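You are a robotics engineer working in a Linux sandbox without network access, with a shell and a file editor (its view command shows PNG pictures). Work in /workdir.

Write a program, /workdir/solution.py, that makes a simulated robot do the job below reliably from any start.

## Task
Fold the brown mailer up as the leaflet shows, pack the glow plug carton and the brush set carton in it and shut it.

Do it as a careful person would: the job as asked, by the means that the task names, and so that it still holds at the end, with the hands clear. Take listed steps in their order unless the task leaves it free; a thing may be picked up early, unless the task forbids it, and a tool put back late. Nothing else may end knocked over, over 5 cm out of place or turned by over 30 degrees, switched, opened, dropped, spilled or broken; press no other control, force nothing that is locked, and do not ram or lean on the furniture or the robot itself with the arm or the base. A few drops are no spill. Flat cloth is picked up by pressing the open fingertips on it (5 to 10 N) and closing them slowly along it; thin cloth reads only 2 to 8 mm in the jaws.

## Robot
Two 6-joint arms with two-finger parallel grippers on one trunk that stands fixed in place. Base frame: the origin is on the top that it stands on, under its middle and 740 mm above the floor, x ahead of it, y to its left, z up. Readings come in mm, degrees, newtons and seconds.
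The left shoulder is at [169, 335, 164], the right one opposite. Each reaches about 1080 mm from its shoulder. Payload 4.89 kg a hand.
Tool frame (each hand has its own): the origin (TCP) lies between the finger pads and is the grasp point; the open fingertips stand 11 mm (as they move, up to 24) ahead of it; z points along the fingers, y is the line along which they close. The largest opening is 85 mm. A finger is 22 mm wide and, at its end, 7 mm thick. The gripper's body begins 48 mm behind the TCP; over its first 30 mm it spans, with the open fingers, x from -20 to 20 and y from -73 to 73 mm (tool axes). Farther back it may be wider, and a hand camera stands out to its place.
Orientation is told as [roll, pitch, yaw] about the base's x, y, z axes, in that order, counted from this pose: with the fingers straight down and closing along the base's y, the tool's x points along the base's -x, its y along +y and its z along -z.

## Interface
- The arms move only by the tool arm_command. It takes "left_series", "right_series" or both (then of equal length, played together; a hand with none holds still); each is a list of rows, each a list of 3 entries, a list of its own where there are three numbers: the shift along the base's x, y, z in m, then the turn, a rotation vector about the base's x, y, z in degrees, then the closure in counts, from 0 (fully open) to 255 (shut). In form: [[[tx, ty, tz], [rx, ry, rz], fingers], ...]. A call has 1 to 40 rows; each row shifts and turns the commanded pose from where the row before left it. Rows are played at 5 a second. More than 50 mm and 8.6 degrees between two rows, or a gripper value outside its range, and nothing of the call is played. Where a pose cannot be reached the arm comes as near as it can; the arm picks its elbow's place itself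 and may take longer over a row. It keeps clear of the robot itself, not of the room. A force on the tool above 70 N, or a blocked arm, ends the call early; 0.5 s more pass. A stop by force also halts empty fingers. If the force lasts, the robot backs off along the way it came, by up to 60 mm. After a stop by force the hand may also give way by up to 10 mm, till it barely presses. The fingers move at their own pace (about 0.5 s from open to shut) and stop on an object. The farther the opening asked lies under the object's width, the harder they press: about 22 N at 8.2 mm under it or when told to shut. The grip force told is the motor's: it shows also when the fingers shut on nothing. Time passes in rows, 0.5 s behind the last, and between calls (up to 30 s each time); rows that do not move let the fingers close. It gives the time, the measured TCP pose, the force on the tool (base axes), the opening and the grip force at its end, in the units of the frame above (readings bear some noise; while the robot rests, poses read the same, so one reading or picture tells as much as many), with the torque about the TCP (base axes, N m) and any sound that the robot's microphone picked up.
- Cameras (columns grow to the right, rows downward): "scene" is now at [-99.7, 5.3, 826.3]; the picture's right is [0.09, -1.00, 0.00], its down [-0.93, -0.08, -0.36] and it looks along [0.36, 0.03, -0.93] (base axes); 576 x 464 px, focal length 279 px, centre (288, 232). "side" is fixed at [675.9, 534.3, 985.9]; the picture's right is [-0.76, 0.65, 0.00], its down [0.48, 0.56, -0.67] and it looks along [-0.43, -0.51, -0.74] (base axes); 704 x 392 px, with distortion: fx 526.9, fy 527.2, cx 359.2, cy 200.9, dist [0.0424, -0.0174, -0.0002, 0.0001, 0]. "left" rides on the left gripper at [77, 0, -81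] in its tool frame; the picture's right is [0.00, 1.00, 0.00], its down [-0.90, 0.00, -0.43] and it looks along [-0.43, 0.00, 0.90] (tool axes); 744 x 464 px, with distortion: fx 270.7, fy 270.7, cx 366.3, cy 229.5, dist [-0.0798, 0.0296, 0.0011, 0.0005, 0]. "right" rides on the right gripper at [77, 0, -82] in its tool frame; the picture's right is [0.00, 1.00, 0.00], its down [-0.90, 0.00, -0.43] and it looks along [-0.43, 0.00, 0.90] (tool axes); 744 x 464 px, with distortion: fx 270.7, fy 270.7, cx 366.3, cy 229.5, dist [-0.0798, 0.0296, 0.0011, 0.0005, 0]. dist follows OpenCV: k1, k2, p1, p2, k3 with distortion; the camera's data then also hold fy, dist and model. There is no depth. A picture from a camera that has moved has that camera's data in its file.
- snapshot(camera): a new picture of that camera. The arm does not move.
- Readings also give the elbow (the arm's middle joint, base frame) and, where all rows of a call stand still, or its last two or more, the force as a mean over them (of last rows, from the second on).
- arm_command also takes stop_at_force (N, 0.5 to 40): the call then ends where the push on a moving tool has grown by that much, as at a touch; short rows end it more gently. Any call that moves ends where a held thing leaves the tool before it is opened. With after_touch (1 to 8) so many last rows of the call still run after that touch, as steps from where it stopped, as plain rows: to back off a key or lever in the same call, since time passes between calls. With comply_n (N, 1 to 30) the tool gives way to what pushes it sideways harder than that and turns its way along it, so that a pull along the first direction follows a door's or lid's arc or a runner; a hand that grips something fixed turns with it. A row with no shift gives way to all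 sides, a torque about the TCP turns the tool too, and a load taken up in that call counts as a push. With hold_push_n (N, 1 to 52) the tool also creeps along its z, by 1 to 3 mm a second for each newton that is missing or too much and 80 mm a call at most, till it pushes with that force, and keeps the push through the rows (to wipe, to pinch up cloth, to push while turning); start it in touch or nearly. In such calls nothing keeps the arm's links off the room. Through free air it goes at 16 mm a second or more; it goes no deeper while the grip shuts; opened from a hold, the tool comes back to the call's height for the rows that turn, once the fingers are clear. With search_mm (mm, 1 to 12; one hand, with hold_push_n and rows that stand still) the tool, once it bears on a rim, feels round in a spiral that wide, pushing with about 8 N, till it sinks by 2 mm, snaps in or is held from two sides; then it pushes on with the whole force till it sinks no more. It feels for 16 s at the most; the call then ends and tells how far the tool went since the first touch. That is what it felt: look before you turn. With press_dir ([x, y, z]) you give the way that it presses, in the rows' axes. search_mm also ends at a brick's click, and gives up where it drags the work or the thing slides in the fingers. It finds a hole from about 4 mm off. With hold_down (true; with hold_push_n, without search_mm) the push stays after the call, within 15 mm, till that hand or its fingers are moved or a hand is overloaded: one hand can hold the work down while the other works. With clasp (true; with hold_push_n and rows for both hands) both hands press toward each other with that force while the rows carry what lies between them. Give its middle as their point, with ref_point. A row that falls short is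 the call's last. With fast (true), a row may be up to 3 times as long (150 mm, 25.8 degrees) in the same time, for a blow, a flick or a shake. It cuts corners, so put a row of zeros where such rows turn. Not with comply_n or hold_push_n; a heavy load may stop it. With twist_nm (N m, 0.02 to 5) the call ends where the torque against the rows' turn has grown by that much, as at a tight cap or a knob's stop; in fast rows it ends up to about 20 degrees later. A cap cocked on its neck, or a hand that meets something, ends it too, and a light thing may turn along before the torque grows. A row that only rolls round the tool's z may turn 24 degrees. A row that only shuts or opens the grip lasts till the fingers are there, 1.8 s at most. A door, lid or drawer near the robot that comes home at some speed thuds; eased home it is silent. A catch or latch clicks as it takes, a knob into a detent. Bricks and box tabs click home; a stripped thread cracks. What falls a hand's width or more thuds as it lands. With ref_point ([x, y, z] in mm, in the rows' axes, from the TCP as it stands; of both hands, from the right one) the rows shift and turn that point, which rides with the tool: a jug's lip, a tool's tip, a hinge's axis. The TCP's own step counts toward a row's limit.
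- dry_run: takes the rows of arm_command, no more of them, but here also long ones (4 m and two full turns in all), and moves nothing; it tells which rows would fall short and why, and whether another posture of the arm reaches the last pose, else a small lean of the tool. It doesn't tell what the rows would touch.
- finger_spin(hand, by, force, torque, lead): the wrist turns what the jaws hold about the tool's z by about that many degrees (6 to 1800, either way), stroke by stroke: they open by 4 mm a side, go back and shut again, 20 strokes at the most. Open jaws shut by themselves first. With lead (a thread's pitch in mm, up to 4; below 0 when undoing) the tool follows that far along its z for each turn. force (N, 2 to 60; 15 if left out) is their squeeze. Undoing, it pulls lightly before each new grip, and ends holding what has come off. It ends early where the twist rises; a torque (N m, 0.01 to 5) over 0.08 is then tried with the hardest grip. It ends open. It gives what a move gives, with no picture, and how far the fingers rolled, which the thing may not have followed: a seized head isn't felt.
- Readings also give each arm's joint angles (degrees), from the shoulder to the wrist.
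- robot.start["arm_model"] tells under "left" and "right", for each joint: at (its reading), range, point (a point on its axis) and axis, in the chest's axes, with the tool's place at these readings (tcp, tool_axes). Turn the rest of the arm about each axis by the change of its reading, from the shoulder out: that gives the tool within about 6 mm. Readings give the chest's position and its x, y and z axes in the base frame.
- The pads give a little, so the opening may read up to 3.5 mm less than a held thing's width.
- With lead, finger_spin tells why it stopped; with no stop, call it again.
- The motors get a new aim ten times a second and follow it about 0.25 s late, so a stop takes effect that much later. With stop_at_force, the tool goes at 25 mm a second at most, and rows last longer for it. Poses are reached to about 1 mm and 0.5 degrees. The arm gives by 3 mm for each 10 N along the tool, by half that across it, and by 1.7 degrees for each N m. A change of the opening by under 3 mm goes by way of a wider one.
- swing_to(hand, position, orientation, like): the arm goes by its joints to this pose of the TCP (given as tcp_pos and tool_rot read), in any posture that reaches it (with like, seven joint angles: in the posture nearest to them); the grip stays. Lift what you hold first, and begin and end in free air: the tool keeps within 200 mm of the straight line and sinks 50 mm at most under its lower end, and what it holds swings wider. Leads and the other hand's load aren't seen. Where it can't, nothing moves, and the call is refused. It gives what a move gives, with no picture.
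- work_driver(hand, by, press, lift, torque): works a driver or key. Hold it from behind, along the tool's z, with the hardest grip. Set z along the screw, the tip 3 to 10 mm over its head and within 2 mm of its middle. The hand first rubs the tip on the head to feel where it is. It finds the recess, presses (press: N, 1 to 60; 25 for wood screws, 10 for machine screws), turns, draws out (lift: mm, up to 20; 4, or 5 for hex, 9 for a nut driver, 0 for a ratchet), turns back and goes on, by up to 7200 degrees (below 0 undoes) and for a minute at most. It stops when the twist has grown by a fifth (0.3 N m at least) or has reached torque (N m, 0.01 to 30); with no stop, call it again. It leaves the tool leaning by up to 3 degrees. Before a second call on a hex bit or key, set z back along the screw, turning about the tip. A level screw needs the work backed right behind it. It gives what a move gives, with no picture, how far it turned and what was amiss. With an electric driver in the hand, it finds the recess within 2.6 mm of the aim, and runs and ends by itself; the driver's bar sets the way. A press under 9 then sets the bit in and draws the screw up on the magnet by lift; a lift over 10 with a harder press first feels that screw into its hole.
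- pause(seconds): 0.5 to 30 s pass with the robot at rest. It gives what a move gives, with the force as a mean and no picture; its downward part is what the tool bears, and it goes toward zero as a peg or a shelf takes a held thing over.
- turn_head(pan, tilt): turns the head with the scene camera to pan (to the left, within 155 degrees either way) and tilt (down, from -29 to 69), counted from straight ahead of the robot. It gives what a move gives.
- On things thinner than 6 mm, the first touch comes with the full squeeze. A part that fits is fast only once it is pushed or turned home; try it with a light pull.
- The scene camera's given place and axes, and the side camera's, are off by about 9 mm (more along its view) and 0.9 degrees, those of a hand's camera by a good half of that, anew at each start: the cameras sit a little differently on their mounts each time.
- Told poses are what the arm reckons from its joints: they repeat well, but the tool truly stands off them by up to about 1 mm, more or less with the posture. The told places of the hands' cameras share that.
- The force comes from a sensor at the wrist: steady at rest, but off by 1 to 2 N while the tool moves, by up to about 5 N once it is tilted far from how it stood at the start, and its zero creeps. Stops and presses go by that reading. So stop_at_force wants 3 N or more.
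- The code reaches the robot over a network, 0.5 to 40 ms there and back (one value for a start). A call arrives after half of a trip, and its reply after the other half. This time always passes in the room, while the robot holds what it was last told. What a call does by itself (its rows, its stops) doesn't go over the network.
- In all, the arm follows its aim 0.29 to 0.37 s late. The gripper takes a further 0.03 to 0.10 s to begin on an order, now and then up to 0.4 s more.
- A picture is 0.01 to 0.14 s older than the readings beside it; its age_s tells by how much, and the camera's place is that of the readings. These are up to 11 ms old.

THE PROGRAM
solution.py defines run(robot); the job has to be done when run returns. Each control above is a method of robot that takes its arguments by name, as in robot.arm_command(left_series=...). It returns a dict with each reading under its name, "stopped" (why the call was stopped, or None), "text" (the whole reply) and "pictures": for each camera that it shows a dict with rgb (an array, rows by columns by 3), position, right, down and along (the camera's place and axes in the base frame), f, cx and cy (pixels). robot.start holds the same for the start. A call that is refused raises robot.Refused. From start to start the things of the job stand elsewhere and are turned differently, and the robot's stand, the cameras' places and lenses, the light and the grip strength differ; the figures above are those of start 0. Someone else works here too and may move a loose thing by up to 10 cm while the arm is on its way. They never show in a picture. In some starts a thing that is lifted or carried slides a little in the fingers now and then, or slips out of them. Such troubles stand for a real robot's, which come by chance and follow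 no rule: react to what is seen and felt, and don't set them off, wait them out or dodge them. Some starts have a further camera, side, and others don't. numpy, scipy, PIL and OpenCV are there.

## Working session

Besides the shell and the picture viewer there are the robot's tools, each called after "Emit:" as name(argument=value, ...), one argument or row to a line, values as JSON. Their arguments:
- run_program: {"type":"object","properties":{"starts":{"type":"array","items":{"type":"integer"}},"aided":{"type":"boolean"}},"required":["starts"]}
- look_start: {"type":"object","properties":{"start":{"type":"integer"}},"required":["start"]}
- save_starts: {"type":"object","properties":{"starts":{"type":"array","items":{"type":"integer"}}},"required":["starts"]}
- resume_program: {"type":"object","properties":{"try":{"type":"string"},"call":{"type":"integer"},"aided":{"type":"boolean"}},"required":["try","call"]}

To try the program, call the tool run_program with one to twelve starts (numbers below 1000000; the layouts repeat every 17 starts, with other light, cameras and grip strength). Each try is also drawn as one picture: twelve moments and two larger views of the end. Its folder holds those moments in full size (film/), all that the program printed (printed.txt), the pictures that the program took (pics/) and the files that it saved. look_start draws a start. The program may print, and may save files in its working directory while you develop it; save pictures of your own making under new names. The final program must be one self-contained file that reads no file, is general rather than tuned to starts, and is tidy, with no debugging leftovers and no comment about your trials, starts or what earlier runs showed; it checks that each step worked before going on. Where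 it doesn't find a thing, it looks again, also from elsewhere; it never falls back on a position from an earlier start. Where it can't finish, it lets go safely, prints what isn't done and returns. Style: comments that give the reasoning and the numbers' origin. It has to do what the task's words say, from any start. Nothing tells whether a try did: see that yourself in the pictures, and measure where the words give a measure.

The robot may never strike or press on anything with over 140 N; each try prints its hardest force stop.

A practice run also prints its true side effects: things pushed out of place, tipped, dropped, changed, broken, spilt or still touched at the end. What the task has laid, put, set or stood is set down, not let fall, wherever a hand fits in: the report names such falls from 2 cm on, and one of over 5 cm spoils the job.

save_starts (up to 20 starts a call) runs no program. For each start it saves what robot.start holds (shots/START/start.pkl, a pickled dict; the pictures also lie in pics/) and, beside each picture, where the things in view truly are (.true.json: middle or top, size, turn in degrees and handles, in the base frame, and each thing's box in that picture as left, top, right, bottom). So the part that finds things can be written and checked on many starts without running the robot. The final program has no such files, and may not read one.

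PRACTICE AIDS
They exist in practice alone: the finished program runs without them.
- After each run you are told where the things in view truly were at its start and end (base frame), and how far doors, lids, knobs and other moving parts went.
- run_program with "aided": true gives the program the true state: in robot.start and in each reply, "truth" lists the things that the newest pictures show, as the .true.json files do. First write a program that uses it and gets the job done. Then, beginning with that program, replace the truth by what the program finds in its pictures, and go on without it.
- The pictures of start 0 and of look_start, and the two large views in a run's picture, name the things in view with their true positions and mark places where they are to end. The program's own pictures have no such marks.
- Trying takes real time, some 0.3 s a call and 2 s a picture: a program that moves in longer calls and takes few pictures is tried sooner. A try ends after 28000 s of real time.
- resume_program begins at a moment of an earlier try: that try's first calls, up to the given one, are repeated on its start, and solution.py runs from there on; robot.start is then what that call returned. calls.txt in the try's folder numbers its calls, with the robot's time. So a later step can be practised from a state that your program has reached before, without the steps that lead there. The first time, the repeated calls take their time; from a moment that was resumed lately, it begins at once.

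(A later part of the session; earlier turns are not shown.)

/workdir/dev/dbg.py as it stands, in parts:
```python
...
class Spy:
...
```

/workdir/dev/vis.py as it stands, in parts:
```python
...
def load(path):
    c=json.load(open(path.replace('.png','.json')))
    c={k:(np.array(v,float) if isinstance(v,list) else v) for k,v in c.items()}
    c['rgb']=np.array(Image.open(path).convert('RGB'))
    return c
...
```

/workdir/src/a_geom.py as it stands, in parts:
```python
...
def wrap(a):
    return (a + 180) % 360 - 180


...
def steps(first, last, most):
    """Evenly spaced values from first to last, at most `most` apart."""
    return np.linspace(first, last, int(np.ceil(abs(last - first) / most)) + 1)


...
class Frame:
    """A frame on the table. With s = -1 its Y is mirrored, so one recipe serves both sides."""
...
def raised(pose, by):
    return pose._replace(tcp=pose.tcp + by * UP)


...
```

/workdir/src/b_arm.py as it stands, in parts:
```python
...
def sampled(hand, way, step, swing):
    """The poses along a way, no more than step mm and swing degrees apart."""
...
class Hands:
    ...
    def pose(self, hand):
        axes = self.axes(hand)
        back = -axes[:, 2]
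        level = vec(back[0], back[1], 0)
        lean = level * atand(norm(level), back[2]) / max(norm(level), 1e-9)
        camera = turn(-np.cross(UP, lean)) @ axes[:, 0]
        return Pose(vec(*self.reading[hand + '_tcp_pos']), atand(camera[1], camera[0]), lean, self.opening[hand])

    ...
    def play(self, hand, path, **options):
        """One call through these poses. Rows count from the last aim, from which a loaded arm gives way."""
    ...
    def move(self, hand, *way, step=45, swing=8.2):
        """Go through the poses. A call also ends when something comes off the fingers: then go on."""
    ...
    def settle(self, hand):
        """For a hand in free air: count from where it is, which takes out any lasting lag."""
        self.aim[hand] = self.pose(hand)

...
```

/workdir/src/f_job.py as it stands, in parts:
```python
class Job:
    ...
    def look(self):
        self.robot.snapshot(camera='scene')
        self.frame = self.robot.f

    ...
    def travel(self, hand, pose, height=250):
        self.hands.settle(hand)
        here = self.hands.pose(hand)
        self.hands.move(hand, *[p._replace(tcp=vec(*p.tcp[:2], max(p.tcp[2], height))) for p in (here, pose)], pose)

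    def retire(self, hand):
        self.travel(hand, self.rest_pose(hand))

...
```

```bash
cd /workdir; cat dev/clr.py dev/vis.py dev/plan.py dev/search.py dev/plan_view.py; ls runs | tail -5; python3 -c "
import json
d=json.load(open('shots/12/pics/000_scene.true.json'))
for t in d['things']: print(t)
"; nproc; free -g
```

```text
"""clearance of the gripper's point cloud from the panels"""
import sys; sys.path.insert(0,'/workdir/dev')
from dbg import *
from geo import cloud
def pdist(P,n,T):
    R,t=T[n]; q=(P-t)@R; out=np.array(PANELS[n].outline,float); e=np.roll(out,-1,0)-out
    d=q[:,None,:2]-out; k=np.clip((d*e).sum(-1)/(e*e).sum(-1),0,1); de=np.linalg.norm(d-k[...,None]*e,axis=-1).min(1)
    cr=d[...,0]*e[:,1]-d[...,1]*e[:,0]; de[(cr>0).all(1)|(cr<0).all(1)]=0
    return np.hypot(de,q[:,2]-1.5).min()-1.5
def wcloud(p): R=tool_axes(p.cam,p.lean); return {k:p.tcp+v@R.T for k,v in cloud(p.w).items()}
def clear(p,folds,lim=8,skip=()):
    T=placed(folds); out=[]
    for k,P in wcloud(p).items():
        if P[:,2].min()<lim and k!='pad': out.append((round(P[:,2].min()),k+'-table'))
        for n in PANELS:
            if n in skip: continue
            d=pdist(P,n,T)
            if d<lim: out.append((round(d),k+'-'+short(n)))
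    return ' '.join(f'{b}:{a}' for a,b in sorted(out))
def between(p,q):
    from scipy.spatial import cKDTree
    return round(cKDTree(np.vstack(list(wcloud(p).values()))).query(np.vstack(list(wcloud(q).values())))[0].min())
F0=Frame(0,0,0)
import numpy as np, json, cv2
from PIL import Image
def load(path):
    c=json.load(open(path.replace('.png','.json')))
    c={k:(np.array(v,float) if isinstance(v,list) else v) for k,v in c.items()}
    c['rgb']=np.array(Image.open(path).convert('RGB'))
    return c
def project(c,P):
    d=np.asarray(P,float)-c['position']
    z=d@c['along']; x=d@c['right']/z; y=d@c['down']/z
    if 'dist' in c:
        k1,k2,p1,p2,k3=c['dist']; r2=x*x+y*y; s=1+k1*r2+k2*r2*r2+k3*r2**3
        x,y=x*s+2*p1*x*y+p2*(r2+2*x*x), y*s+p1*(r2+2*y*y)+2*p2*x*y
    return np.stack([c['cx']+c['f']*x,c['cy']+c.get('fy',c['f'])*y],-1)
def ortho(c,o,ang,xr,yr,res,z):
    X,Y=np.meshgrid(np.arange(xr[0],xr[1],res),np.arange(yr[1],yr[0],-res))
    a=np.radians(ang)
    P=np.stack([o[0]+X*np.cos(a)-Y*np.sin(a),o[1]+X*np.sin(a)+Y*np.cos(a),0*X+z],-1)
    uv=project(c,P).astype(np.float32)
    return cv2.remap(c['rgb'],uv[...,0],uv[...,1],cv2.INTER_CUBIC)
import sys; sys.path.insert(0,'/workdir/dev')
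from geo import *
import lib
class Fr:
    """box frame; s=-1 mirrors Y"""
    def __init__(f,x,y,ang,s=1): f.o=A(x,y,0); f.ang=ang; f.s=s; f.M=rot(Z,ang)@np.diag([1.,s,1])
    def side(f,s): return Fr(*f.o[:2],f.ang,s)
    def p(f,q): return f.o+np.asarray(q,float)@f.M.T
    def inv(f,P): return (np.asarray(P,float)-f.o)@f.M
    def tip(f,q,cam,w=0,lean=(0,0),off=(0,0)):
        cam=f.ang+f.s*cam; lean=f.M@A(*lean,0)
        return Pose(f.p(q)-tool(cam,lean)@A(off[0],f.s*off[1],tipd(w)),cam,lean,w)
def caps(d): return np.array([[*a,*b,r] for a,b,r in d.values()])
def vgap(c1,c2):
    t=np.linspace(0,1,9)[:,None,None]; P=(c1[:,:3]+t*(c1[:,3:6]-c1[:,:3]))[:,:,None]-c2[:,:3]; d=c2[:,3:6]-c2[:,:3]
    k=np.clip((P*d).sum(-1)/(d*d).sum(-1),0,1)[...,None]
    return (np.linalg.norm(P-k*d,axis=-1)-c1[:,6,None]-c2[:,6]).min()
CM=caps(MAST)
def against(f,name,ang,X,Y,cam,lean):
    """closed fingertips against the outside of a panel at its flat point X,Y"""
    R,t=fk(ang)[name]; n=-R[:,2]; Rt=tool(cam,A(*lean,0))
    reach=11*abs(n@Rt[:,0])+7*abs(n@Rt[:,1])+max(0,12*n@Rt[:,2])
    return f.tip(R@A(X,Y,0)+t+reach*n,cam,0,lean)
UP=dict(FW=88,BW=88,TF=55)
def back_ear(f): return [against(f,'LBE',{**UP,'LBE':a},82,127,180,(-18,42)) for a in range(-25,156,15)]
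def front_ear(f): return [against(f,'LFE',{**UP,'LFE':a},-82,127,90,(-10,10)) for a in range(-25,156,15)]
def wing(f): return [against(f,'LLW',{**UP,'LLW':a},172,122,180,(-18-max(0,a-60)/4,42-max(0,a-60)/12)) for a in range(-10,156,15)]
def fork(f,Y,z,w,lean): return f.tip((-8,Y,z),180,w,(-7,lean),off=(0,-w/2-3.5))
def stages(f):
    T=f.tip
    inb=T((-10,-55,3),-90,50,(-8,-5))
    return dict(
     tuck=(T((140,0,3),180,60,(-12,0)),[T((305,0,0),180),T((255,0,55),180)]),
     tuck_out=(T((160,0,3),180,60),[T((305,0,0),0),T((255,0,55),0,0,(15,0))]),
     blift=(T((-15,-10,3),180,70),[T((250,40,25),90,70),T((225,40,25),90),T((115,40,185),90)]),
     bpush=(T((0,-208,3),-90,70),[T((215,40,70),180),T((215,40,200),180),T((65,40,160),180),T((15,40,30),180)]),
     bpush_out=(T((0,-208,3),-90,70),[T((215,40,70),0),T((215,40,200),0),T((65,40,160),0),T((15,40,30),0)]),
     bpush_side=(T((0,-208,3),-90,70),[T((215,40,70),90),T((215,40,200),90),T((65,40,160),90),T((15,40,30),90)]),
     flift=(T((5,-15,3),-155,70,(-3,0)),[T((-140,40,0),180),T((-87,40,55),180,0,(-15,0))]),
     flift_first=(T((25,0,3),0,70),[T((-140,35,0),180),T((-87,35,55),180,0,(-15,0))]),
     flift_first_in=(T((40,0,3),0,70,(12,0)),[T((-140,35,0),0),T((-87,35,55),0)]),
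     fpush=(T((0,-195,3),-90,70),[T((-135,45,15),90),T((-15,45,30),90,0,(-10,0))]),
     fear=(inb,front_ear(f)[::4]), bear=(inb,back_ear(f)[::4]),
     slift=(inb,[T((0,247,0),90),T((0,185,60),90,0,(0,15))]),
     roll=(inb,[fork(f,238,15,0,20),fork(f,130,105,0,20),fork(f,52,70,50,20),fork(f,62,34,36,3)]),
     wing=(T((-10,-96,68),-90,60,(0,-20)),wing(f)[::3]),
     shut=(T((-10,-96,68),-90,60,(0,-20)),[T((55,30,200),90,55,(10,0)),T((-15,30,80),90,60,(-20,0))]))
def margins(f,name,wall=None):
    """worker is the arm on the +Y side"""
    W='left' if f.M[1,1]>0 else 'right'; hp,ws=stages(f)[name]
    out=dict(el=99,j7=99,arm=99,mast=99,wall=99); jh,ch=ik(OTHER[W],hp); ch=caps(ch)
    for j,c,w in [(jh,ch,0)]+[(k[0],caps(k[1]),1) for k in (ik(W,p) for p in ws)]:
        out['el']=min(out['el'],153-j[2]); out['j7']=min(out['j7'],170-abs(j[5])); out['mast']=min(out['mast'],vgap(c,CM))
        if w: out['arm']=min(out['arm'],vgap(c,ch))
        if wall:
            for P in (c[4:,:3],c[4:,3:6]): out['wall']=min(out['wall'],(((wall-P[:,0])*cosd(36)+P[:,2]*sind(36))-c[4:,6]).min())
    return {k:round(v) for k,v in out.items()}
if __name__=='__main__':
    f=Fr(0,0,0)
    for nm,fn,pan in (('back_ear',back_ear,'LBE'),('front_ear',front_ear,'LFE'),('wing',wing,'LLW')):
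        for p,a in zip(fn(f),range(-25 if nm!='wing' else -10,156,15)):
            base={**UP,'LFE':88 if nm!='front_ear' else 0,'LBE':88 if nm=='wing' else -20,pan:a}
            if nm=='wing': base.update(LOW=90,LWT=90,LIW=90)
            print(nm,a,p.tcp,clear(p,base,lim=9),between(p,stages(f)['wing' if nm=='wing' else 'bear'][0]))
    for x,y,a,s,wall in ((165,-85,0,-1,335),(250,-90,0,-1,335),(250,-90,0,1,335),(260,100,180,-1,None),(260,100,180,1,None)):
        print(x,y,a,s)
        for n in stages(f): print('  ',n,margins(Fr(x,y,a,s),n,wall))
import sys; sys.path.insert(0,'/workdir/dev')
from plan import *
import cv2
from PIL import Image
def vik(h,tcp,R,w):
    m=A(1,-SIDE[h],1); T=tcp*m; tz=R[...,2]*m; tx=R[...,0]*m; N=len(T)
    B=A(60,-420,164)+0*T; W=T-242*tz; d=W-B; r=np.hypot(d[:,0],d[:,1])
    j1=atand(d[:,1],d[:,0])-np.degrees(np.arcsin(np.minimum(1,134/r)))
    hd=lambda a: np.stack([cosd(a),sind(a),0*a],-1); dot=lambda a,b:(a*b).sum(-1)
    u=hd(j1); a=hd(j1+90); v=np.cross(tz,a); v/=np.linalg.norm(v,axis=-1,keepdims=True)
    w2=W-100*v; w1=w2-127*a; x,z=dot(w1-B,u),(w1-B)[:,2]
    j4=np.degrees(np.arccos(np.clip((x*x+z*z-425**2-392**2)/(2*425*392),-1,1)))
    j2=atand(x,z)-atand(392*sind(j4),425+392*cosd(j4))
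    j7=atand(dot(np.cross(-v,tx),tz),-dot(v,tx)); E=B+425*(sind(j2)[:,None]*u+cosd(j2)[:,None]*Z); ty=np.cross(tz,tx); hw=max(w,0)/2
    c=[(B-164*Z,B,70),(B,B+150*a,60),(B+138*a,E+138*a,52),(E,E+150*a,58),(E+7*a,w1,42),(w1-10*a,w2,42),(w2-15*v,W,42),(W-15*tz,T-100*tz,42),
       (T-62*tz-(42+hw/4)*ty,T-62*tz+(42+hw/4)*ty,20),(T-90*tz+77*tx-10*ty,T-90*tz+77*tx+10*ty,20),(T+hw*ty+10*tz,T+(hw+15)*ty-35*tz,13),(T-hw*ty+10*tz,T-(hw+15)*ty-35*tz,13)]
    return j4,j7,(np.stack([k[0]*m for k in c],1),np.stack([k[1]*m for k in c],1),np.array([k[2] for k in c]))
def segap(c1,c2):
    a,b,r=c1; c,d,s=c2; u=(b-a)[:,:,None]; v=(d-c)[:,None]; w=a[:,:,None]-c[:,None]; dot=lambda a,b:(a*b).sum(-1)
    uu,uv,vv,uw,vw=dot(u,u),dot(u,v),dot(v,v),dot(u,w),dot(v,w)
    t=np.clip((uv*vw-vv*uw)/(uu*vv-uv*uv+1e-6),0,1); k=np.clip((uv*t+vw)/vv,0,1); t=np.clip((uv*k-uw)/uu,0,1)
    return (np.linalg.norm(w+t[...,None]*u-k[...,None]*v,axis=-1)-r[:,None]-s).min((1,2))
VM=(CM[None,:,:3],CM[None,:,3:6],CM[:,6])
def field(name,ang,s,W,XY,st=None):
    f=Fr(0,0,ang,s); hp,ws=(st or stages)(f)[name]; O=np.c_[XY,np.zeros(len(XY))]
    K=lambda h,p: vik(h,O+p.tcp,tool(p.cam,p.lean)[None]+0*O[:,:,None],p.w)
    kh=K(OTHER[W],hp); ks=[K(W,p) for p in ws]
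    el=np.min([155-k[0] for k in [kh]+ks],0)*5; j7=np.min([170-abs(k[1]) for k in [kh]+ks],0)*3
    arm=np.min([segap(k[2],kh[2]) for k in ks],0); mast=np.min([segap(k[2],VM) for k in [kh]+ks],0)
    return np.stack([el,j7,arm+5,mast])
if __name__=='__main__':
    xs=np.arange(340,90,-15); ys=np.arange(210,-211,-15); XY=np.stack(np.meshgrid(xs,ys,indexing='ij'),-1).reshape(-1,2)
    names=sys.argv[1].split(','); angs=range(-180,180,15); rows=[]
    for nm in names:
        row=[]
        for a in angs:
            m=np.array([np.min([field(n,a,1,W,XY) for n in nm.split('+')],0).min(0) for W in H]); best=m.max(0).reshape(len(xs),-1); who=m.argmax(0).reshape(best.shape)
            im=np.zeros(best.shape+(3,),np.uint8)+60; g=np.clip(100+best*6,0,255)
            im[...,1]=np.where(best>0,g,60); im[...,0]=np.where((best>0)&(who==1),g,60)
            im=cv2.resize(im,None,fx=5,fy=5,interpolation=0); im[:,0]=im[0]=255; im[:,72]=120; im[32]=120
            cv2.putText(im,f'{nm[:11]} {a}',(3,80),0,0.38,(255,255,255)); row.append(im)
        rows+=[np.hstack(row[:12]),np.hstack(row[12:])]
    Image.fromarray(np.vstack(rows)).save('pics/t.png')
import json,glob,numpy as np,cv2
from PIL import Image
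half=[(-119,0),(-119,87),(-116.5,87),(-115,113),(-101,137.5),(-57.5,137.5),(-55.5,137.5),(-55.5,155.5),(-51.5,162),(-49,226),(49,226),(51.5,162),(55.5,155.5),(55.5,137.5),(101,137.5),(115,113),(117,87),(122,80),(125,95),(136,114),(165,135),(198,135),(217,80),(224,80),(224,74.5),(270,74.5),(282,60),(282,0)]
out=np.array(half+[(x,-y) for x,y in half[::-1]])
def things(s):
    d={}
    for f in glob.glob(f'shots/{s}/pics/*.true.json'):
        for t in json.load(open(f))['things']: d[t['name']]=t
    return d
def R(a): a=np.radians(a); return np.array([[np.cos(a),-np.sin(a)],[np.sin(a),np.cos(a)]])
if __name__=='__main__':
  tiles=[]
  for s in [2,3,7,9,10,12,14,0,1,4,5,6,8,11,13,15,16]:
    im=np.full((330,400,3),255,np.uint8)
    P=lambda p: np.stack([200-p[...,1]/3,230-p[...,0]/3],-1).round().astype(np.int32)
    for x in range(-200,700,100): cv2.line(im,tuple(P(np.array([x,600.]))),tuple(P(np.array([x,-600.]))),(230,230,230))
    for n,t in things(s).items():
        if 'size' not in t or 'centre' not in t: continue
        c=np.array(t['centre'][:2])
        if n=='brown mailer': cv2.polylines(im,[P(c+out@R(t['yaw']+90).T)],True,(160,100,30),1)
        else:
            q=np.array([(1,1),(1,-1),(-1,-1),(-1,1)])*np.array(t['size'][:2])/2
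            col=(220,180,0) if 'glow' in n else (0,0,255) if 'brush set' in n else (0,0,0)
            cv2.polylines(im,[P(c+q@R(t['yaw']).T)],True,col,1)
            if col==(0,0,0): cv2.putText(im,n[:9],tuple(P(c)-[20,0]),0,0.35,col)
    for c,r in (((0,0),45),((60,420),75),((60,-420),75)): cv2.circle(im,tuple(P(np.array(c,float))),r//3,(255,0,0))
    cv2.putText(im,str(s),(5,20),0,0.7,(0,0,0)); cv2.rectangle(im,(0,0),(399,329),(0,0,0))
    tiles.append(im)
  tiles+= [tiles[0]*0]*3
  Image.fromarray(np.vstack([np.hstack(tiles[i:i+5]) for i in range(0,20,5)])).save('pics/plans.png')
051_start12
052_start12
053_start12
054_start12
055_start12
{'name': 'brown mailer', 'centre': [168.0, 50.0, 2.0], 'size': [181.0, 108.0, 3.0], 'yaw': -101.0, 'tilt': 0, 'foot_top_z': [0.0, 3.0], 'box': [246, 208, 307, 251]}
{'name': 'glow plug carton', 'centre': [295.0, 311.0, 9.0], 'size': [110.0, 52.0, 18.0], 'yaw': -126.0, 'tilt': 0, 'foot_top_z': [0.0, 18.0], 'box': [187, 175, 221, 205]}
{'name': 'brown mailer inside', 'top': [172.0, 50.0, 3.0], 'size': [137.0, 81.0], 'yaw': -101.0}
{'name': 'brush set carton', 'centre': [22.0, -226.0, 10.0], 'size': [78.0, 48.0, 19.0], 'yaw': -38.0, 'tilt': 0, 'foot_top_z': [0.0, 19.0], 'box': [349, 263, 375, 292]}
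{'name': 'leaflet', 'centre': [571.0, 148.0, 133.0], 'size': [420.0, 193.0, 265.0], 'yaw': -87.0, 'tilt': 0, 'foot_top_z': [0.0, 265.0], 'box': [178, 49, 322, 149]}
{'name': 'pen pot', 'centre': [710.0, 500.0, 49.0], 'size': [80.0, 80.0, 98.0], 'yaw': -90.0, 'tilt': 0, 'foot_top_z': [0.0, 98.0], 'box': [157, 65, 184, 103]}
{'name': 'brown mailer tuck flap', 'centre': [416.0, 2.0, 2.0], 'handles': [[437.0, -2.0, 2.0]], 'moves': 'turns', 'axis': [-0.19, -0.98, 0.0], 'pivot': [388.0, 8.0, 2.0], 'now': -0.0, 'shut_open': [90.0, 0.0], 'box': [273, 155, 316, 176]}
{'name': 'brown mailer lid', 'centre': [337.0, 18.0, 2.0], 'moves': 'turns', 'axis': [-0.19, -0.98, 0.0], 'pivot': [285.0, 28.0, 2.0], 'now': -0.0, 'shut_open': [90.0, 0.0], 'box': [264, 167, 315, 202]}
{'name': 'brown mailer right lid wing', 'centre': [317.0, -84.0, 2.0], 'handles': [[323.0, -109.0, 2.0]], 'moves': 'turns', 'axis': [-0.98, 0.19, 0.0], 'pivot': [320.0, -60.0, 2.0], 'now': 0.0, 'shut_open': [90.0, 0.0], 'box': [309, 178, 329, 202]}
{'name': 'brown mailer left lid wing', 'centre': [356.0, 119.0, 2.0], 'handles': [[371.0, 141.0, 2.0]], 'moves': 'turns', 'axis': [0.98, -0.19, 0.0], 'pivot': [350.0, 96.0, 2.0], 'now': 0.0, 'shut_open': [90.0, 0.0], 'box': [252, 168, 271, 192]}
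{'name': 'brown mailer left inner wall', 'centre': [206.0, 241.0, 2.0], 'handles': [[210.0, 265.0, 2.0]], 'moves': 'turns', 'axis': [0.98, -0.19, 0.0], 'pivot': [199.0, 210.0, 2.0], 'now': 0.0, 'shut_open': [90.0, 0.0], 'box': [209, 201, 235, 232]}
{'name': 'notebook', 'centre': [660.0, -320.0, 7.0], 'size': [155.0, 210.0, 13.0], 'yaw': -102.0, 'tilt': 0, 'foot_top_z': [0.0, 13.0], 'box': [357, 89, 405, 141]}
2
               total        used        free      shared  buff/cache   available
Mem:               3           0           3           0           0           3
Swap:              0           0           0
```

View /workdir/start0/pics/000_scene.png

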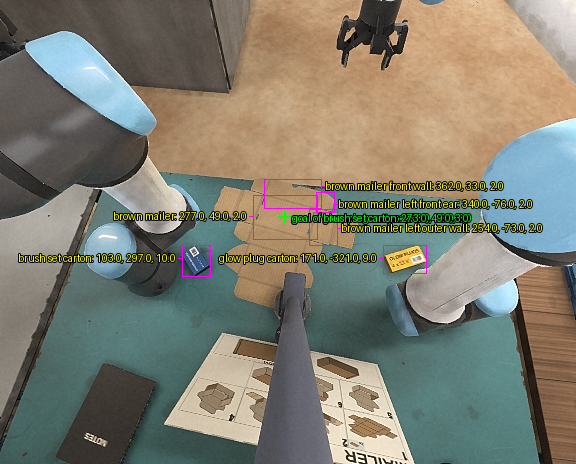

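```bash
cd /workdir; cat > solution.py <<'EOF'
import sys; sys.path.insert(0,'/workdir/dev')
from dbg import *
def run(robot):
    robot=Spy(robot); j=Job(robot); j.look(); H=j.hands
    robot.show=True
    j.retire('right'); 
    def drag(goal,cam,w,force,push):
        f=j.frame
        p=f.tip((0,0,CARD),cam,w)
        j.travel('left',raised(p,40),120); H.move('left',raised(p,8),raised(p,2),raised(p,-force/3))
        turned=wrap(goal.angle-f.angle)
        frames=[Frame(*(f.origin+(goal.origin-f.origin)*t)[:2],f.angle+turned*t) for t in steps(0,1,0.125)]
        way=[raised(g.tip((0,0,CARD),cam,w),-force/3) for g in frames]
        if push: H.play('left',sampled('left',way,15,5),hold_push_n=force)
        else: H.move('left',*way,step=15,swing=5)
        H.settle('left'); H.move('left',raised(H.pose('left'),40)); print('goal',goal.origin,goal.angle); j.look()
    drag(Frame(150,0,20),160,70,10,False)
    drag(Frame(180,-30,-30),160,70,6,False)
    drag(Frame(150,0,20),160,70,8,True)
    drag(Frame(170,50,-10),160,0,10,False)
    drag(Frame(150,0,20),160,40,16,False)
EOF
```

```text
(no output)
```

Emit:
run_program(
  starts=[12],
  aided=true,
)

```text
start 12: the program ran to its end; ended at 43 s after 30 calls; force stops 0; side effects: none; picture: runs/056_start12/film.png
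truly, at the start (base frame, mm): brown mailer middle [168.0, 50.0, 2.0], turned -101.0 degrees; glow plug carton middle [295.0, 311.0, 9.0], turned -126.0 degrees; brown mailer inside top [172.0, 50.0, 3.0], turned -101.0 degrees; brush set carton middle [22.0, -226.0, 10.0], turned -38.0 degrees; leaflet middle [571.0, 148.0, 133.0], turned -87.0 degrees; pen pot middle [710.0, 500.0, 49.0], turned -90.0 degrees; brown mailer tuck flap middle [416.0, 2.0, 2.0], turned to -0.0 degrees (shut 90.0, open 0.0); brown mailer lid middle [337.0, 18.0, 2.0], turned to -0.0 degrees (shut 90.0, open 0.0); brown mailer right lid wing middle [317.0, -84.0, 2.0], turned to 0.0 degrees (shut 90.0, open 0.0); brown mailer left lid wing middle [356.0, 119.0, 2.0], turned to 0.0 degrees (shut 90.0, open 0.0); brown mailer left inner wall middle [206.0, 241.0, 2.0], turned to 0.0 degrees (shut 90.0, open 0.0); notebook middle [660.0, -320.0, 7.0], turned -102.0 degrees
truly, at the end (base frame, mm): brown mailer middle [153.0, 10.0, 2.0], turned -94.0 degrees; glow plug carton middle [295.0, 311.0, 9.0], turned -126.0 degrees; brown mailer inside top [157.0, 10.0, 3.0], turned -94.0 degrees; brush set carton middle [22.0, -226.0, 10.0], turned -38.0 degrees; brown mailer back wall middle [239.0, 4.0, 2.0], turned to -0.0 degrees (shut 90.0, open 0.0); brown mailer front wall middle [67.0, 17.0, 2.0], turned to 0.2 degrees (shut 90.0, open 0.0); brown mailer right outer wall middle [144.0, -113.0, 2.0], turned to 0.0 degrees (shut 90.0, open 0.0); brown mailer right back ear middle [229.0, -107.0, 2.0], turned to 0.3 degrees (shut 90.0, open 0.0); brown mailer right front ear middle [60.0, -94.0, 2.0], turned to 0.2 degrees (shut 90.0, open 0.0); brown mailer left outer wall middle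 [162.0, 133.0, 2.0], turned to 0.1 degrees (shut 90.0, open 0.0); brown mailer left back ear middle [246.0, 115.0, 2.0], turned to 0.4 degrees (shut 90.0, open 0.0); brown mailer left front ear middle [76.0, 127.0, 2.0], turned to 0.0 degrees (shut 90.0, open 0.0); brown mailer right wall top middle [141.0, -149.0, 2.0], turned to 0.0 degrees (shut 90.0, open 0.0); brown mailer left wall top middle [165.0, 169.0, 2.0], turned to -0.0 degrees (shut 90.0, open 0.0); brown mailer lid middle [324.0, -3.0, 2.0], turned to 0.0 degrees (shut 90.0, open 0.0); brown mailer right inner wall middle [138.0, -184.0, 2.0], turned to 0.0 degrees (shut 90.0, open 0.0)
truly, parts that move: brown mailer tuck flap turns from 90 (shut) to 0 (open) degrees: -0 at the start, -0 to -0 on the way, -0 at the end; brown mailer lid turns from 90 (shut) to 0 (open) degrees: -0 at the start, -0 to -0 on the way, 0 at the end; brown mailer right lid wing turns from 90 (shut) to 0 (open) degrees: 0 at the start, 0 to 0 on the way, 0 at the end; brown mailer left lid wing turns from 90 (shut) to 0 (open) degrees: 0 at the start, 0 to 0 on the way, 0 at the end; brown mailer left inner wall turns from 90 (shut) to 0 (open) degrees: 0 at the start, 0 to 0 on the way, -0 at the end; brown mailer right inner wall turns from 90 (shut) to 0 (open) degrees: 0 at the start, 0 to 0 on the way, 0 at the end; brown mailer right back ear turns from 90 (shut) to 0 (open) degrees: 0 at the start, 0 to 0.3 on the way, 0.3 at the end; brown mailer right wall top turns from 90 (shut) to 0 (open) degrees: 0 at the start, 0 to 0 on the way, 0 at the end
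  0.1 43.5] F[-0.2 -0.   0.6] w70.4 oF[-0.  -0.3  0.3] el138 j7 22 
#4 8s l3 tip[0.1 0.2 3.6] F[-3.   1.2 10.9] w72.0 oF[0.2 0.  0. ] el140 j7 22 
#5 10s l9 tip[ -2.1 -25.3   3.9] F[-0.  -0.8  3.8] w70.4 oF[-0.2 -0.4 -0.2] el137 j7 40 stopped in row 7 (left hand): the held thing left the tool
#6 13s l5 tip[ -7.1 -50.7   3.3] F[ 0.8  3.5 12.3] w72.4 oF[-0.1 -0.4  0.1] el133 j7 59 
#7 14s l1 tip[ -8.3 -50.9  19.5] F[-0.1 -0.3  0.7] w70.0 oF[-0.1 -0.   0.1] el133 j7 60 stopped in row 1 (left hand): the held thing left the tool
#8 15s l1 tip[ -7.2 -50.7  42. ] F[-0.3 -0.1 -0.4] w70.0 oF[0.3 0.1 0.1] el132 j7 59 
goal [150.   0.   0.] 20
#9 scene  at[150.0, 25.0, 2.0] -4 tilt0
#10 17s l7 tip[ 0.1 -0.3 43.4] F[-0.2 -0.5  0.6] w70.0 oF[-0.3 -0.4 -0.1] el135 j7 34 
#11 18s l3 tip[ 0.4 -0.4  3.5] F[-0.6  0.3  6.3] w70.4 oF[-0.3 -0.   0. ] el137 j7 34 
#12 21s l9 tip[ 34.5 -53.    3.3] F[-2.3  3.1  7.8] w71.2 oF[ 0.  -0.4 -0.1] el128 j7 9 
#13 22s l1 tip[ 34.3 -52.7  40.8] F[ 0.   0.  -0.4] w70.0 oF[ 0.  -0.3 -0.3] el126 j7 8 
goal [180. -30.   0.] -30
#14 scene  at[175.0, -5.0, 2.0] -10 tilt0
#15 24s l7 tip[ 0.2 -0.5 43.3] F[ 0.2 -0.3  0.3] w70.0 oF[-0.2 -0.5 -0.1] el130 j7 27 
#16 25s l3 tip[ 0.3 -0.8  3.6] F[-2.4  0.8  7.9] w71.2 oF[-0.2 -0.3  0.2] el132 j7 27 
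#17 27s l8 tip[-23.9  -0.7   3.8] F[ 2.  -0.3  5.1] w70.8 oF[ 0.1 -0.5 -0.2] el134 j7 59 
#18 28s l1 tip[-24.7  -0.1  40.4] F[-0.8 -0.1  0.2] w70.0 oF[-0.  -0.5  0.1] el132 j7 60 
goal [150.   0.   0.] 20
#19 scene  at[165.0, -3.0, 2.0] -7 tilt0
#20 31s l8 tip[-0.3  0.2 43.6] F[-0.6  0.   0.5] w0.0 oF[-0.1  0.2 -0.2] el130 j7 31 
#21 32s l3 tip[-0.4  0.   3.3] F[-2.1  2.2 10.1] w0.0 oF[-0.2 -0.2 -0.3] el132 j7 31 
#22 34s l9 tip[-2.  52.1  3.3] F[-1.3 -3.2  8.6] w0.0 oF[-0.3 -0.4 -0.2] el140 j7 23 
#23 35s l1 tip[-1.9 52.9 40.1] F[-0.7 -1.  -0.3] w0.0 oF[-0.2 -0.1  0. ] el137 j7 23 
goal [170.  50.   0.] -10
#24 scene  at[168.0, 23.0, 2.0] -8 tilt0
#25 37s l5 tip[ 0.5 -0.3 43.7] F[-0.4  0.2  1. ] w40.0 oF[-0.1 -0.1 -0.1] el134 j7 28 
#26 38s l3 tip[ 0.3 -0.5  3.3] F[-3.4  1.6 17.7] w41.6 oF[-0.2 -0.3  0.2] el136 j7 28 
#27 41s l9 tip[-12.2 -25.1   3.5] F[ 4.6  4.1 13.8] w41.6 oF[-0.2 -0.3  0.2] el133 j7 59 
#28 42s l1 tip[-14.7 -25.7  18.9] F[-0.3  0.5  1.2] w40.0 oF[-0.2  0.1  0.3] el132 j7 60 stopped in row 1 (left hand): the held thing left the tool
#29 43s l1 tip[-12.1 -25.   42.8] F[-0.3 -0.6 -0.3] w40.0 oF[-0.3 -0.   0. ] el131 j7 59 
goal [150.   0.   0.] 20
#30 scene  at[153.0, 10.0, 2.0] -4 tilt0
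```

```bash
cd /workdir; cat > solution.py <<'EOF'
import sys; sys.path.insert(0,'/workdir/dev')
from dbg import *
def run(robot):
    robot=Spy(robot); j=Job(robot); robot.loud=False; j.look(); H=j.hands
    j.retire('right'); 
    def drag(d,cam,w,force,step,lean=(0,0),at=(0,0)):
        f=j.frame
        p=f.tip((*at,CARD),cam,w,lean)
        j.travel('left',raised(p,30),60); H.move('left',raised(p,8),raised(p,2),raised(p,-force/3)); F0=H.force('left')
        q=raised(p,-force/3); H.move('left',q._replace(tcp=q.tcp+vec(*d,0)),step=step); F=H.force('left')
        H.settle('left'); H.move('left',raised(H.pose('left'),30)); j.look()
        print(d,cam,w,force,step,lean,at,'moved',j.frame.origin-f.origin,round(j.frame.angle-f.angle),'F',F0,F)
    for w,force,step,lean in ((0,10,2,(0,0)),(0,10,30,(0,0)),(0,4,10,(0,0)),(0,30,10,(0,0)),(80,10,2,(0,0)),(0,6,10,(0,20))):
        for d in ((0,-40),(-40,0),(40,40)):
            drag(d,170,w,force,step,lean)
    for d in ((0,-40),(-40,0),(40,40)): drag(d,170,0,10,10,at=(170,0))
EOF
```

```text
(no output)
```

Emit:
run_program(
  starts=[12],
  aided=true,
)

```text
start 12: the program crashed; ended at 50 s after 35 calls; force stops 1, the hardest at 70 N; side effects: post box is still touched; picture: runs/057_start12/film.png
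truly, at the start (base frame, mm): brown mailer middle [168.0, 50.0, 2.0], turned -101.0 degrees; glow plug carton middle [295.0, 311.0, 9.0], turned -126.0 degrees; brown mailer inside top [172.0, 50.0, 3.0], turned -101.0 degrees; brush set carton middle [22.0, -226.0, 10.0], turned -38.0 degrees; leaflet middle [571.0, 148.0, 133.0], turned -87.0 degrees; pen pot middle [710.0, 500.0, 49.0], turned -90.0 degrees; brown mailer tuck flap middle [416.0, 2.0, 2.0], turned to -0.0 degrees (shut 90.0, open 0.0); brown mailer lid middle [337.0, 18.0, 2.0], turned to -0.0 degrees (shut 90.0, open 0.0); brown mailer right lid wing middle [317.0, -84.0, 2.0], turned to 0.0 degrees (shut 90.0, open 0.0); brown mailer left lid wing middle [356.0, 119.0, 2.0], turned to 0.0 degrees (shut 90.0, open 0.0); brown mailer left inner wall middle [206.0, 241.0, 2.0], turned to 0.0 degrees (shut 90.0, open 0.0); notebook middle [660.0, -320.0, 7.0], turned -102.0 degrees
truly, at the end (base frame, mm): brown mailer middle [177.0, 35.0, 2.0], turned -101.0 degrees; glow plug carton middle [295.0, 311.0, 9.0], turned -126.0 degrees; brown mailer inside top [181.0, 35.0, 3.0], turned -101.0 degrees; brush set carton middle [22.0, -226.0, 10.0], turned -38.0 degrees; brown mailer back wall middle [262.0, 19.0, 2.0], turned to 0.0 degrees (shut 90.0, open 0.0); brown mailer front wall middle [93.0, 52.0, 2.0], turned to 0.1 degrees (shut 90.0, open 0.0); brown mailer right outer wall middle [154.0, -86.0, 2.0], turned to 0.0 degrees (shut 90.0, open 0.0); brown mailer left outer wall middle [201.0, 157.0, 2.0], turned to 0.0 degrees (shut 90.0, open 0.0); brown mailer right back ear middle [239.0, -90.0, 2.0], turned to 0.1 degrees (shut 90.0, open 0.0); brown mailer right front ear middle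 [72.0, -57.0, 2.0], turned to 0.0 degrees (shut 90.0, open 0.0); brown mailer left back ear middle [282.0, 128.0, 2.0], turned to 0.1 degrees (shut 90.0, open 0.0); brown mailer left front ear middle [115.0, 161.0, 2.0], turned to 0.0 degrees (shut 90.0, open 0.0); brown mailer right wall top middle [147.0, -121.0, 2.0], turned to -0.0 degrees (shut 90.0, open 0.0); brown mailer left wall top middle [208.0, 192.0, 2.0], turned to 0.0 degrees (shut 90.0, open 0.0); brown mailer lid middle [346.0, 2.0, 2.0], turned to -0.0 degrees (shut 90.0, open 0.0); brown mailer right inner wall middle [140.0, -156.0, 2.0], turned to -0.0 degrees (shut 90.0, open 0.0)
truly, parts that move: brown mailer tuck flap turns from 90 (shut) to 0 (open) degrees: -0 at the start, -0 to -0 on the way, -0 at the end; brown mailer lid turns from 90 (shut) to 0 (open) degrees: -0 at the start, -0 to -0 on the way, -0 at the end; brown mailer right lid wing turns from 90 (shut) to 0 (open) degrees: 0 at the start, 0 to 0 on the way, 0 at the end; brown mailer left lid wing turns from 90 (shut) to 0 (open) degrees: 0 at the start, 0 to 0.1 on the way, 0.1 at the end; brown mailer left inner wall turns from 90 (shut) to 0 (open) degrees: 0 at the start, 0 to 0 on the way, 0 at the end; brown mailer right inner wall turns from 90 (shut) to 0 (open) degrees: 0 at the start, 0 to 0 on the way, -0 at the end; brown mailer right back ear turns from 90 (shut) to 0 (open) degrees: 0 at the start, 0 to 0.1 on the way, 0.1 at the end; brown mailer right wall top turns from 90 (shut) to 0 (open) degrees: 0 at the start, 0 to 0 on the way, -0 at the end
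(0, -40) 170 0 10 2 (0, 0) (0, 0) moved [  5. -23.   0.] 0 F [-1.6  2.1 10.7] [-1.   6.6 15.7]
(-40, 0) 170 0 10 2 (0, 0) (0, 0) moved [-16.  -2.   0.] 1 F [-1.8  1.9 10.4] [3.7 0.4 8.8]
(40, 40) 170 0 10 2 (0, 0) (0, 0) moved [19. 13.  0.] -1 F [-1.7  1.5  8.4] [-4.8 -1.6 10.6]
(0, -40) 170 0 10 30 (0, 0) (0, 0) moved [  2. -11.   0.] 1 F [-1.3  1.8  9.3] [-1.3  4.4 11.2]
(-40, 0) 170 0 10 30 (0, 0) (0, 0) moved [-16.  -1.   0.] 0 F [-2.1  2.3  9.8] [ 3.4  1.6 11.6]
(40, 40) 170 0 10 30 (0, 0) (0, 0) moved [16. 11.  0.] -1 F [-1.5  3.1  9.9] [-4.4 -2.5  9.6]
#35 50s l4 tip[  1.9 -10.5   3.6] F[-0.6  0.8  2.1] w0.0 oF[-0.2 -0.4 -0.1] el136 j7 33 stopped in row 3 (left hand): the force on the tool passed its limit at 70 N (the readings are from after the stop)
Traceback (most recent call last):
  File "solution.py", line 15, in run
    drag(d,170,w,force,step,lean)
    ~~~~^^^^^^^^^^^^^^^^^^^^^^^^^
  File "solution.py", line 10, in drag
    q=raised(p,-force/3); H.move('left',q._replace(tcp=q.tcp+vec(*d,0)),step=step); F=H.force('left')
                          ~~~~~~^^^^^^^^^^^^^^^^^^^^^^^^^^^^^^^^^^^^^^^^^^^^^^^^^^
  File "/workdir/src/b_arm.py", line 140, in move
    raise Trouble(f'the {hand} arm was stopped: {stopped}')
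dbg.Trouble: the left arm was stopped: stopped in row 3 (left hand): the force on the tool passed its limit at 70 N (the readings are from after the stop); the commanded pose is now the measured one
```

```bash
cd /workdir; ls runs/047_start12; for d in runs/04[0-7]*; do echo $d $(wc -l < $d/log.txt) $(tail -1 $d/calls.txt | cut -c1-80); done; f=$(ls runs/04*/log.txt | head -20 | xargs wc -l | sort -n | tail -2 | head -1 | awk '{print $2}'); echo $f; head -90 $f | cut -c1-150
```

```text
calls.txt
film
film.png
log.txt
pics
printed.txt
solution.py
runs/040_start12 24 150 293.3 s snapshot
runs/041_start12 17 164 307.2 s snapshot
runs/042_start12 18 153 291.6 s snapshot
runs/043_start12 20 166 299.9 s snapshot
runs/044_start12 19 166 304.0 s snapshot
runs/045_start12 21 168 305.9 s snapshot
runs/046_start12 16 179 314.0 s snapshot
runs/047_start12 54 233 415.1 s snapshot
runs/047_start12/log.txt
#1 scene front=90 t+=88 fe-=-6 fe+=90 i+=91 o+=90 w+=10 back=84 be-=-9 lid=2 tuck=78 at[237.0, -52.0, 2.0] -37 tilt0
#2 317s l13 tip[-161.5  318.8  256.8] F[-0.2 -0.4  0.5] w0.0 oF[-1.2 -2.2 25. ] el124 j7 -94 
#3 318s r1 tip[-55.2 -47.8   0.8] F[-1.5 -2.2 12.8] w42.8 oF[-0.6 -0.2  0.4] el142 j7 0 
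#4 320s r3 tip[-55.2 -49.1 101.7] F[ 0.1 -0.5 -0.1] w40.0 oF[-1.   0.1  0.2] el134 j7 0 
#5 323s r11 tip[ 198.8 -160.1  257.3] F[-0.5 -0.   0. ] w0.0 oF[ 0.1 -0.1 -0.2] el124 j7 -93 
#6 scene tuck=78 lid=2 be-=-9 back=84 w+=10 t+=88 fe-=-6 at[241.0, -54.0, 2.0] -37 tilt0
#7 326s l12 tip[-54.4  49.8  90.8] F[-0.5 -0.4  1.5] w40.0 oF[-0.5  0.4  0.4] el126 j7 -78 
#8 327s l3 tip[-54.   50.4   8.7] F[-0.6  0.1  0.5] w40.0 oF[-0.3  0.3  0.5] el132 j7 -78 
#9 328s l1 tip[-54.2  50.4   6.9] F[-0.8  0.7  0.6] w2.8 oF[-0.2  0.1  0.2] el132 j7 -78 
#10 333s l17 tip[-132.1   43.6    8.6] F[ 0.5  0.3 -0.4] w2.8 oF[-0.2  0.5  0.1] el141 j7 -2 
#11 scene fe+=90 front=90 i+=91 o+=90 t+=88 back=84 w+=10 fe-=-6 tuck=79 be-=-9 at[235.0, 50.0, 3.0] 35 tilt0
#12 334s l3 tip[-54.1  50.5   6.7] F[-0.2  6.1 24.3] w2.8 oF[0.3 0.  0.1] el141 j7 -2 
#13 338s r14 tip[  72.9 -196.2   76.8] F[0.8 1.3 0.3] w0.0 oF[-0.7  5.4 24.7] el134 j7 -33 
#14 339s r2 tip[  93.1 -150.2   28.5] F[0.7 0.8 0.5] w0.0 oF[-0.7  5.5 25.3] el135 j7 -23 
#15 343s r17 tip[ 27.2 -56.5  30.7] F[-0.1  0.4  0.1] w0.0 oF[-0.8  4.5 23.8] el145 j7 -9 
#16 pause {'seconds': 6}
#17 scene be-=151 fe+=90 front=90 i+=91 o+=90 t+=88 back=86 fe-=-6 lid=2 at[236.0, 49.0, 2.0] 35 tilt0
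#18 352s r7 tip[   2.4 -155.5   80.2] F[ 0.7  1.2 -0.7] w0.0 oF[-0.   2.7 21.4] el145 j7 -34 
#19 scene fe+=90 front=90 i+=91 o+=90 t+=88 fe-=-6 be-=89 back=86 at[236.0, 49.0, 2.0] 35 tilt0
#20 354s r11 tip[-101.4 -178.4   91.5] F[0.1 0.9 0.6] w0.0 oF[-0.5  3.  23.4] el148 j7 -32 
#21 356s r2 tip[ -92.6 -149.1   28. ] F[0.7 0.7 0.7] w0.0 oF[-0.4  2.2 21.8] el154 j7 -24 
#22 360s r17 tip[-24.7 -57.7  29.4] F[ 1.1 -0.5 -0.3] w0.0 oF[-0.3  3.1 23.3] el143 j7 -2 
#23 pause {'seconds': 6}
#24 scene fe-=156 fe+=90 front=90 i+=91 be-=89 o+=90 t+=88 back=86 lid=2 at[236.0, 49.0, 2.0] 35 tilt0
#25 368s r7 tip[ -30.9 -139.5   91.7] F[ 0.3  0.9 -0.5] w0.0 oF[ 0.2  2.8 22.7] el141 j7 -17 
#26 scene fe+=90 front=90 i+=91 o+=90 t+=88 fe-=92 be-=89 back=86 at[236.0, 49.0, 2.0] 35 tilt0
#27 371s l7 tip[-54.2  53.4  14.2] F[-1.  -0.3 -0.4] w2.8 oF[ 0.5  0.7 -0.2] el147 j7 -2 
#28 scene fe+=90 front=90 i+=91 o+=90 t+=88 fe-=92 be-=89 back=86 at[235.0, 51.0, 17.0] 35 tilt8
#29 373s r10 tip[ -20.5 -252.5  108.3] F[0.1 0.4 0.4] w0.0 oF[-0.7  0.   0.3] el134 j7 -31 
#30 375s r7 tip[ -20.1 -225.5   11.4] F[ 0.5 -4.1  0.3] w0.0 oF[-0.6  3.8 -0.4] el143 j7 -27 
#31 378s l7 tip[-54.5  49.7   5.9] F[-0.5  7.2 27.7] w2.8 oF[-0.  -0.2 -0.6] el142 j7 -2 
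#32 scene fe+=90 i-=6 front=90 i+=91 o+=90 t+=88 t-=7 o-=12 back=86 fe-=92 w+=10 be-=89 at[235.0, 50.0, 2.0] 35 tilt0
#33 380s r11 tip[ -19.  -126.    91.2] F[ 0.5 -0.3  0.5] w50.0 oF[-0.5  6.3 26.6] el137 j7 -10 
#34 scene fe+=90 i-=6 front=90 t-=10 i+=91 o+=90 t+=88 o-=83 fe-=92 be-=89 back=86 at[236.0, 50.0, 2.0] 35 tilt0
#35 383s r7 tip[ -19.6 -105.3   60.5] F[ 2.1  0.1 10.5] w51.2 oF[-0.3  5.6 25.4] el137 j7 -1 
#36 scene t-=98 fe+=90 front=90 fe-=92 o-=88 i-=11 i+=91 o+=90 be-=90 t+=88 back=86 at[236.0, 50.0, 2.0] 35 tilt0
#37 385s r13 tip[ -2.6 -80.5  34.3] F[-2.4  0.4  0. ] w43.6 oF[2.4 0.1 1.6] el139 j7 10 stopped in row 12 (right hand): the held thing left the tool; 
#38 388s r5 tip[ 24.3 -83.2  33.8] F[-3.5  1.7  1.9] w49.6 oF[ 3.3  0.4 -0.6] el145 j7 10 stopped in row 5 (right hand): the held thing left the tool;
#39 389s r2 tip[ 26.8 -85.8  33.4] F[-7.4  5.3  6.5] w50.8 oF[ 5.8 -4.4 -0.2] el145 j7 10 
#40 scene i-=64 t-=98 o-=89 fe-=89 fe+=90 be-=89 front=90 i+=91 o+=90 t+=88 back=86 at[251.0, 54.0, 3.0] 44 tilt1
#41 391s r6 tip[  0.9 -82.4  26. ] F[-0.3  2.2 43.8] w56.0 oF[ 3.  -2.2  0.4] el145 j7 9 
#42 scene i-=64 o-=89 fe-=89 t-=98 be-=89 fe+=90 front=90 i+=91 o+=90 t+=88 back=86 at[249.0, 54.0, 3.0] 43 tilt1
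#43 397s r1 tip[  3.6 -84.1  25.8] F[-2.3  3.7 42.2] w56.0 oF[ 3.3 -2.9  1. ] el145 j7 10 
#44 scene i-=64 o-=89 fe-=89 t-=98 be-=89 fe+=90 front=90 i+=91 o+=90 t+=88 back=86 at[250.0, 53.0, 3.0] 43 tilt1
#45 398s r4 tip[  3.5 -83.   25.7] F[-3.4  5.1 53.4] w56.4 oF[ 3.6 -2.4  2.1] el145 j7 10 
#46 scene i-=64 o-=89 fe-=89 t-=98 be-=89 fe+=90 front=90 i+=91 o+=90 t+=88 back=86 at[250.0, 53.0, 3.0] 43 tilt1
#47 405s r7 tip[-15.  -79.5  41. ] F[-4.5 -1.  13.7] w40.8 oF[ 1.5  2.3 -2.7] el140 j7 10 stopped in row 7 (right hand): the held thing left the tool;
#48 406s r4 tip[-32.3 -77.2  80.2] F[ 0.  -0.6  2.8] w30.4 oF[-0.1  1.2 -1.5] el132 j7 10 stopped in row 4 (right hand): the held thing left the tool;
#49 408s r2 tip[-36.8 -76.6  98.7] F[ 0.1  0.2 -0.1] w30.4 oF[-0.1  0.1 -0.4] el129 j7 9 
#50 scene fe+=90 i-=37 front=89 i+=92 o+=90 t+=88 fe-=89 t-=58 o-=51 be-=89 at[249.0, 45.0, 6.0] 37 tilt2
#51 410s r11 tip[-166.5 -305.6  256.9] F[0.6 0.4 0.1] w0.0 oF[-0.4  0.5 -0.4] el124 j7 -93 
#52 412s l5 tip[-48.7  37.4 122.1] F[-0.2  0.5  0.2] w40.0 oF[0.3 0.5 0.4] el131 j7 0 
#53 415s l11 tip[194.  173.5 256.9] F[-1.4  0.4  0.4] w0.0 oF[0.3 0.5 0.4] el124 j7 -94 
#54 scene w+=10 tuck=64 t+=88 o+=90 i+=92 back=86 fe+=90 t-=57 i-=36 at[232.0, 76.0, 2.0] 33 tilt0
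```

```bash
cd /workdir; python3 dev/plan_view.py; cat dev/geo.py | head -70
```

```text
import sys; sys.path.insert(0,'/workdir/dev')
from lib import *
# name: parent, hinge point, direction in which the panel lies from it, outline
def panels():
    P={'base':(None,None,None,[(-54,-90.5),(54,-90.5),(54,90.5),(-54,90.5)]),
       'FW':('base',(-54,0),180,[(-54,-87),(-54,87),(-119,87),(-119,-87)]),
       'BW':('base',(54,0),0,[(54,-87),(54,87),(119,87),(119,-87)]),
       'L':('BW',(119,0),0,[(119,-80),(119,80),(224,80),(224,-80)]),
       'TF':('L',(224,0),0,[(224,-74.5),(224,74.5),(270,74.5),(282,60),(282,-60),(270,-74.5)])}
    for n,s in (('L',1),('R',-1)):
        m=lambda pts,sx=1:[(sx*x,s*y) for x,y in pts]
        ear=[(57.5,87),(116.5,87),(115,113),(101,137.5),(57.5,137.5)]
        P[n+'FE']=('FW',(0,s*87),s*90,m(ear,-1)); P[n+'BE']=('BW',(0,s*87),s*90,m(ear))
        P[n+'LW']=('L',(0,s*80),s*90,m([(122,80),(125,95),(136,114),(165,135),(198,135),(217,80)]))
        P[n+'OW']=('base',(0,s*90.5),s*90,m([(-55.5,90.5),(55.5,90.5),(55.5,155.5),(-55.5,155.5)]))
        P[n+'WT']=(n+'OW',(0,s*155.5),s*90,m([(-55.5,155.5),(55.5,155.5),(51.5,162),(-51.5,162)]))
        P[n+'IW']=(n+'WT',(0,s*162),s*90,m([(-51.5,162),(51.5,162),(49,226),(-49,226)]))
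    return P
PAN=panels()
def fk(ang):
    T={}
    for n,(par,hp,az,out) in PAN.items():
        if par is None: T[n]=(np.eye(3),np.zeros(3)); continue
        R=rot(np.cross(heading(az),Z),ang.get(n,0)); h=A(*hp,1.5); Rp,tp=T[par]
        T[n]=(Rp@R,Rp@(h-R@h)+tp)
    return T
def boxpts(x,y,z,step=5):
    g=[np.linspace(a,b,max(2,int(abs(b-a)/step)+2)) for a,b in (x,y,z)]
    P=np.stack(np.meshgrid(*g),-1).reshape(-1,3)
    on=np.zeros(len(P),bool)
    for i in range(3): on|=(P[:,i]==g[i][0])|(P[:,i]==g[i][-1])
    return P[on]
def bar(a,b,hx,r):
    out=[]
    for t in np.linspace(0,1,12):
        c=np.array(a)*(1-t)+np.array(b)*t
        for k in range(8): out+=[(x,c[0]+r*cosd(45*k),c[1]+r*sind(45*k)) for x in np.linspace(-hx,hx,5)]
    return np.array(out)
_c={}
def cloud(w):
    w=round(w)
    if w in _c: return _c[w]
    t=tipd(w); h=w/2; parts={}
    side=lambda P: np.vstack([P,P*A(1,-1,1)])
    parts['pad']=side(boxpts((-11,11),(h,h+7),(t-37.5,t),4))
    kn=(62+h/4,-62)
    parts['link']=side(np.vstack([bar((h+10,t-30),(h+25,t-51),13,6),bar((h+7,t-51),(13,-78),19.5,6),bar((h+25,t-51),(kn[0]-6,kn[1]),13,6),bar((kn[0]-6,kn[1]),(31,-84),13,6)]))
    ring=np.array([(43*cosd(a),43*sind(a),z) for a in range(0,360,12) for z in np.arange(-290,-79,8)])
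    parts['body']=np.vstack([boxpts((-20,20),(-30,30),(-80,-48),7),ring])
    parts['cam']=boxpts((45,97),(-21,21),(-112,-72),7)
    _c[w]=parts; return parts
def dist(P,n,T):
    R,t=T[n]; q=(P-t)@R; out=np.array(PAN[n][3],float); e=np.roll(out,-1,0)-out
    d=q[:,None,:2]-out; k=np.clip((d*e).sum(-1)/(e*e).sum(-1),0,1); de=np.linalg.norm(d-k[...,None]*e,axis=-1).min(1)
    cr=d[...,0]*e[:,1]-d[...,1]*e[:,0]; de[(cr>0).all(1)|(cr<0).all(1)]=0
    return np.hypot(de,q[:,2]-1.5).min()-1.5
def world(p): R=tool(p.cam,p.lean); return {k:p.tcp+v@R.T for k,v in cloud(p.w).items()}
def clear(p,ang,skip=(),lim=10):
    T=fk(ang); out=[]
    for k,P in world(p).items():
        if P[:,2].min()<lim and k!='pad': out.append((round(P[:,2].min()),k+'-table'))
        for n in PAN:
            if k+'-'+n in skip or n in skip or (k=='pad' and ang.get(n,0)==0 and n in('base','LOW','ROW','LWT','RWT','LIW','RIW')): continue
            d=dist(P,n,T)
            if d<lim: out.append((round(d),k+'-'+n))
    return sorted(out)
def between(p,q):
    from scipy.spatial import cKDTree
    return round(cKDTree(np.vstack(list(world(p).values()))).query(np.vstack(list(world(q).values())))[0].min())
F0=Frame(0,0,0)
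```

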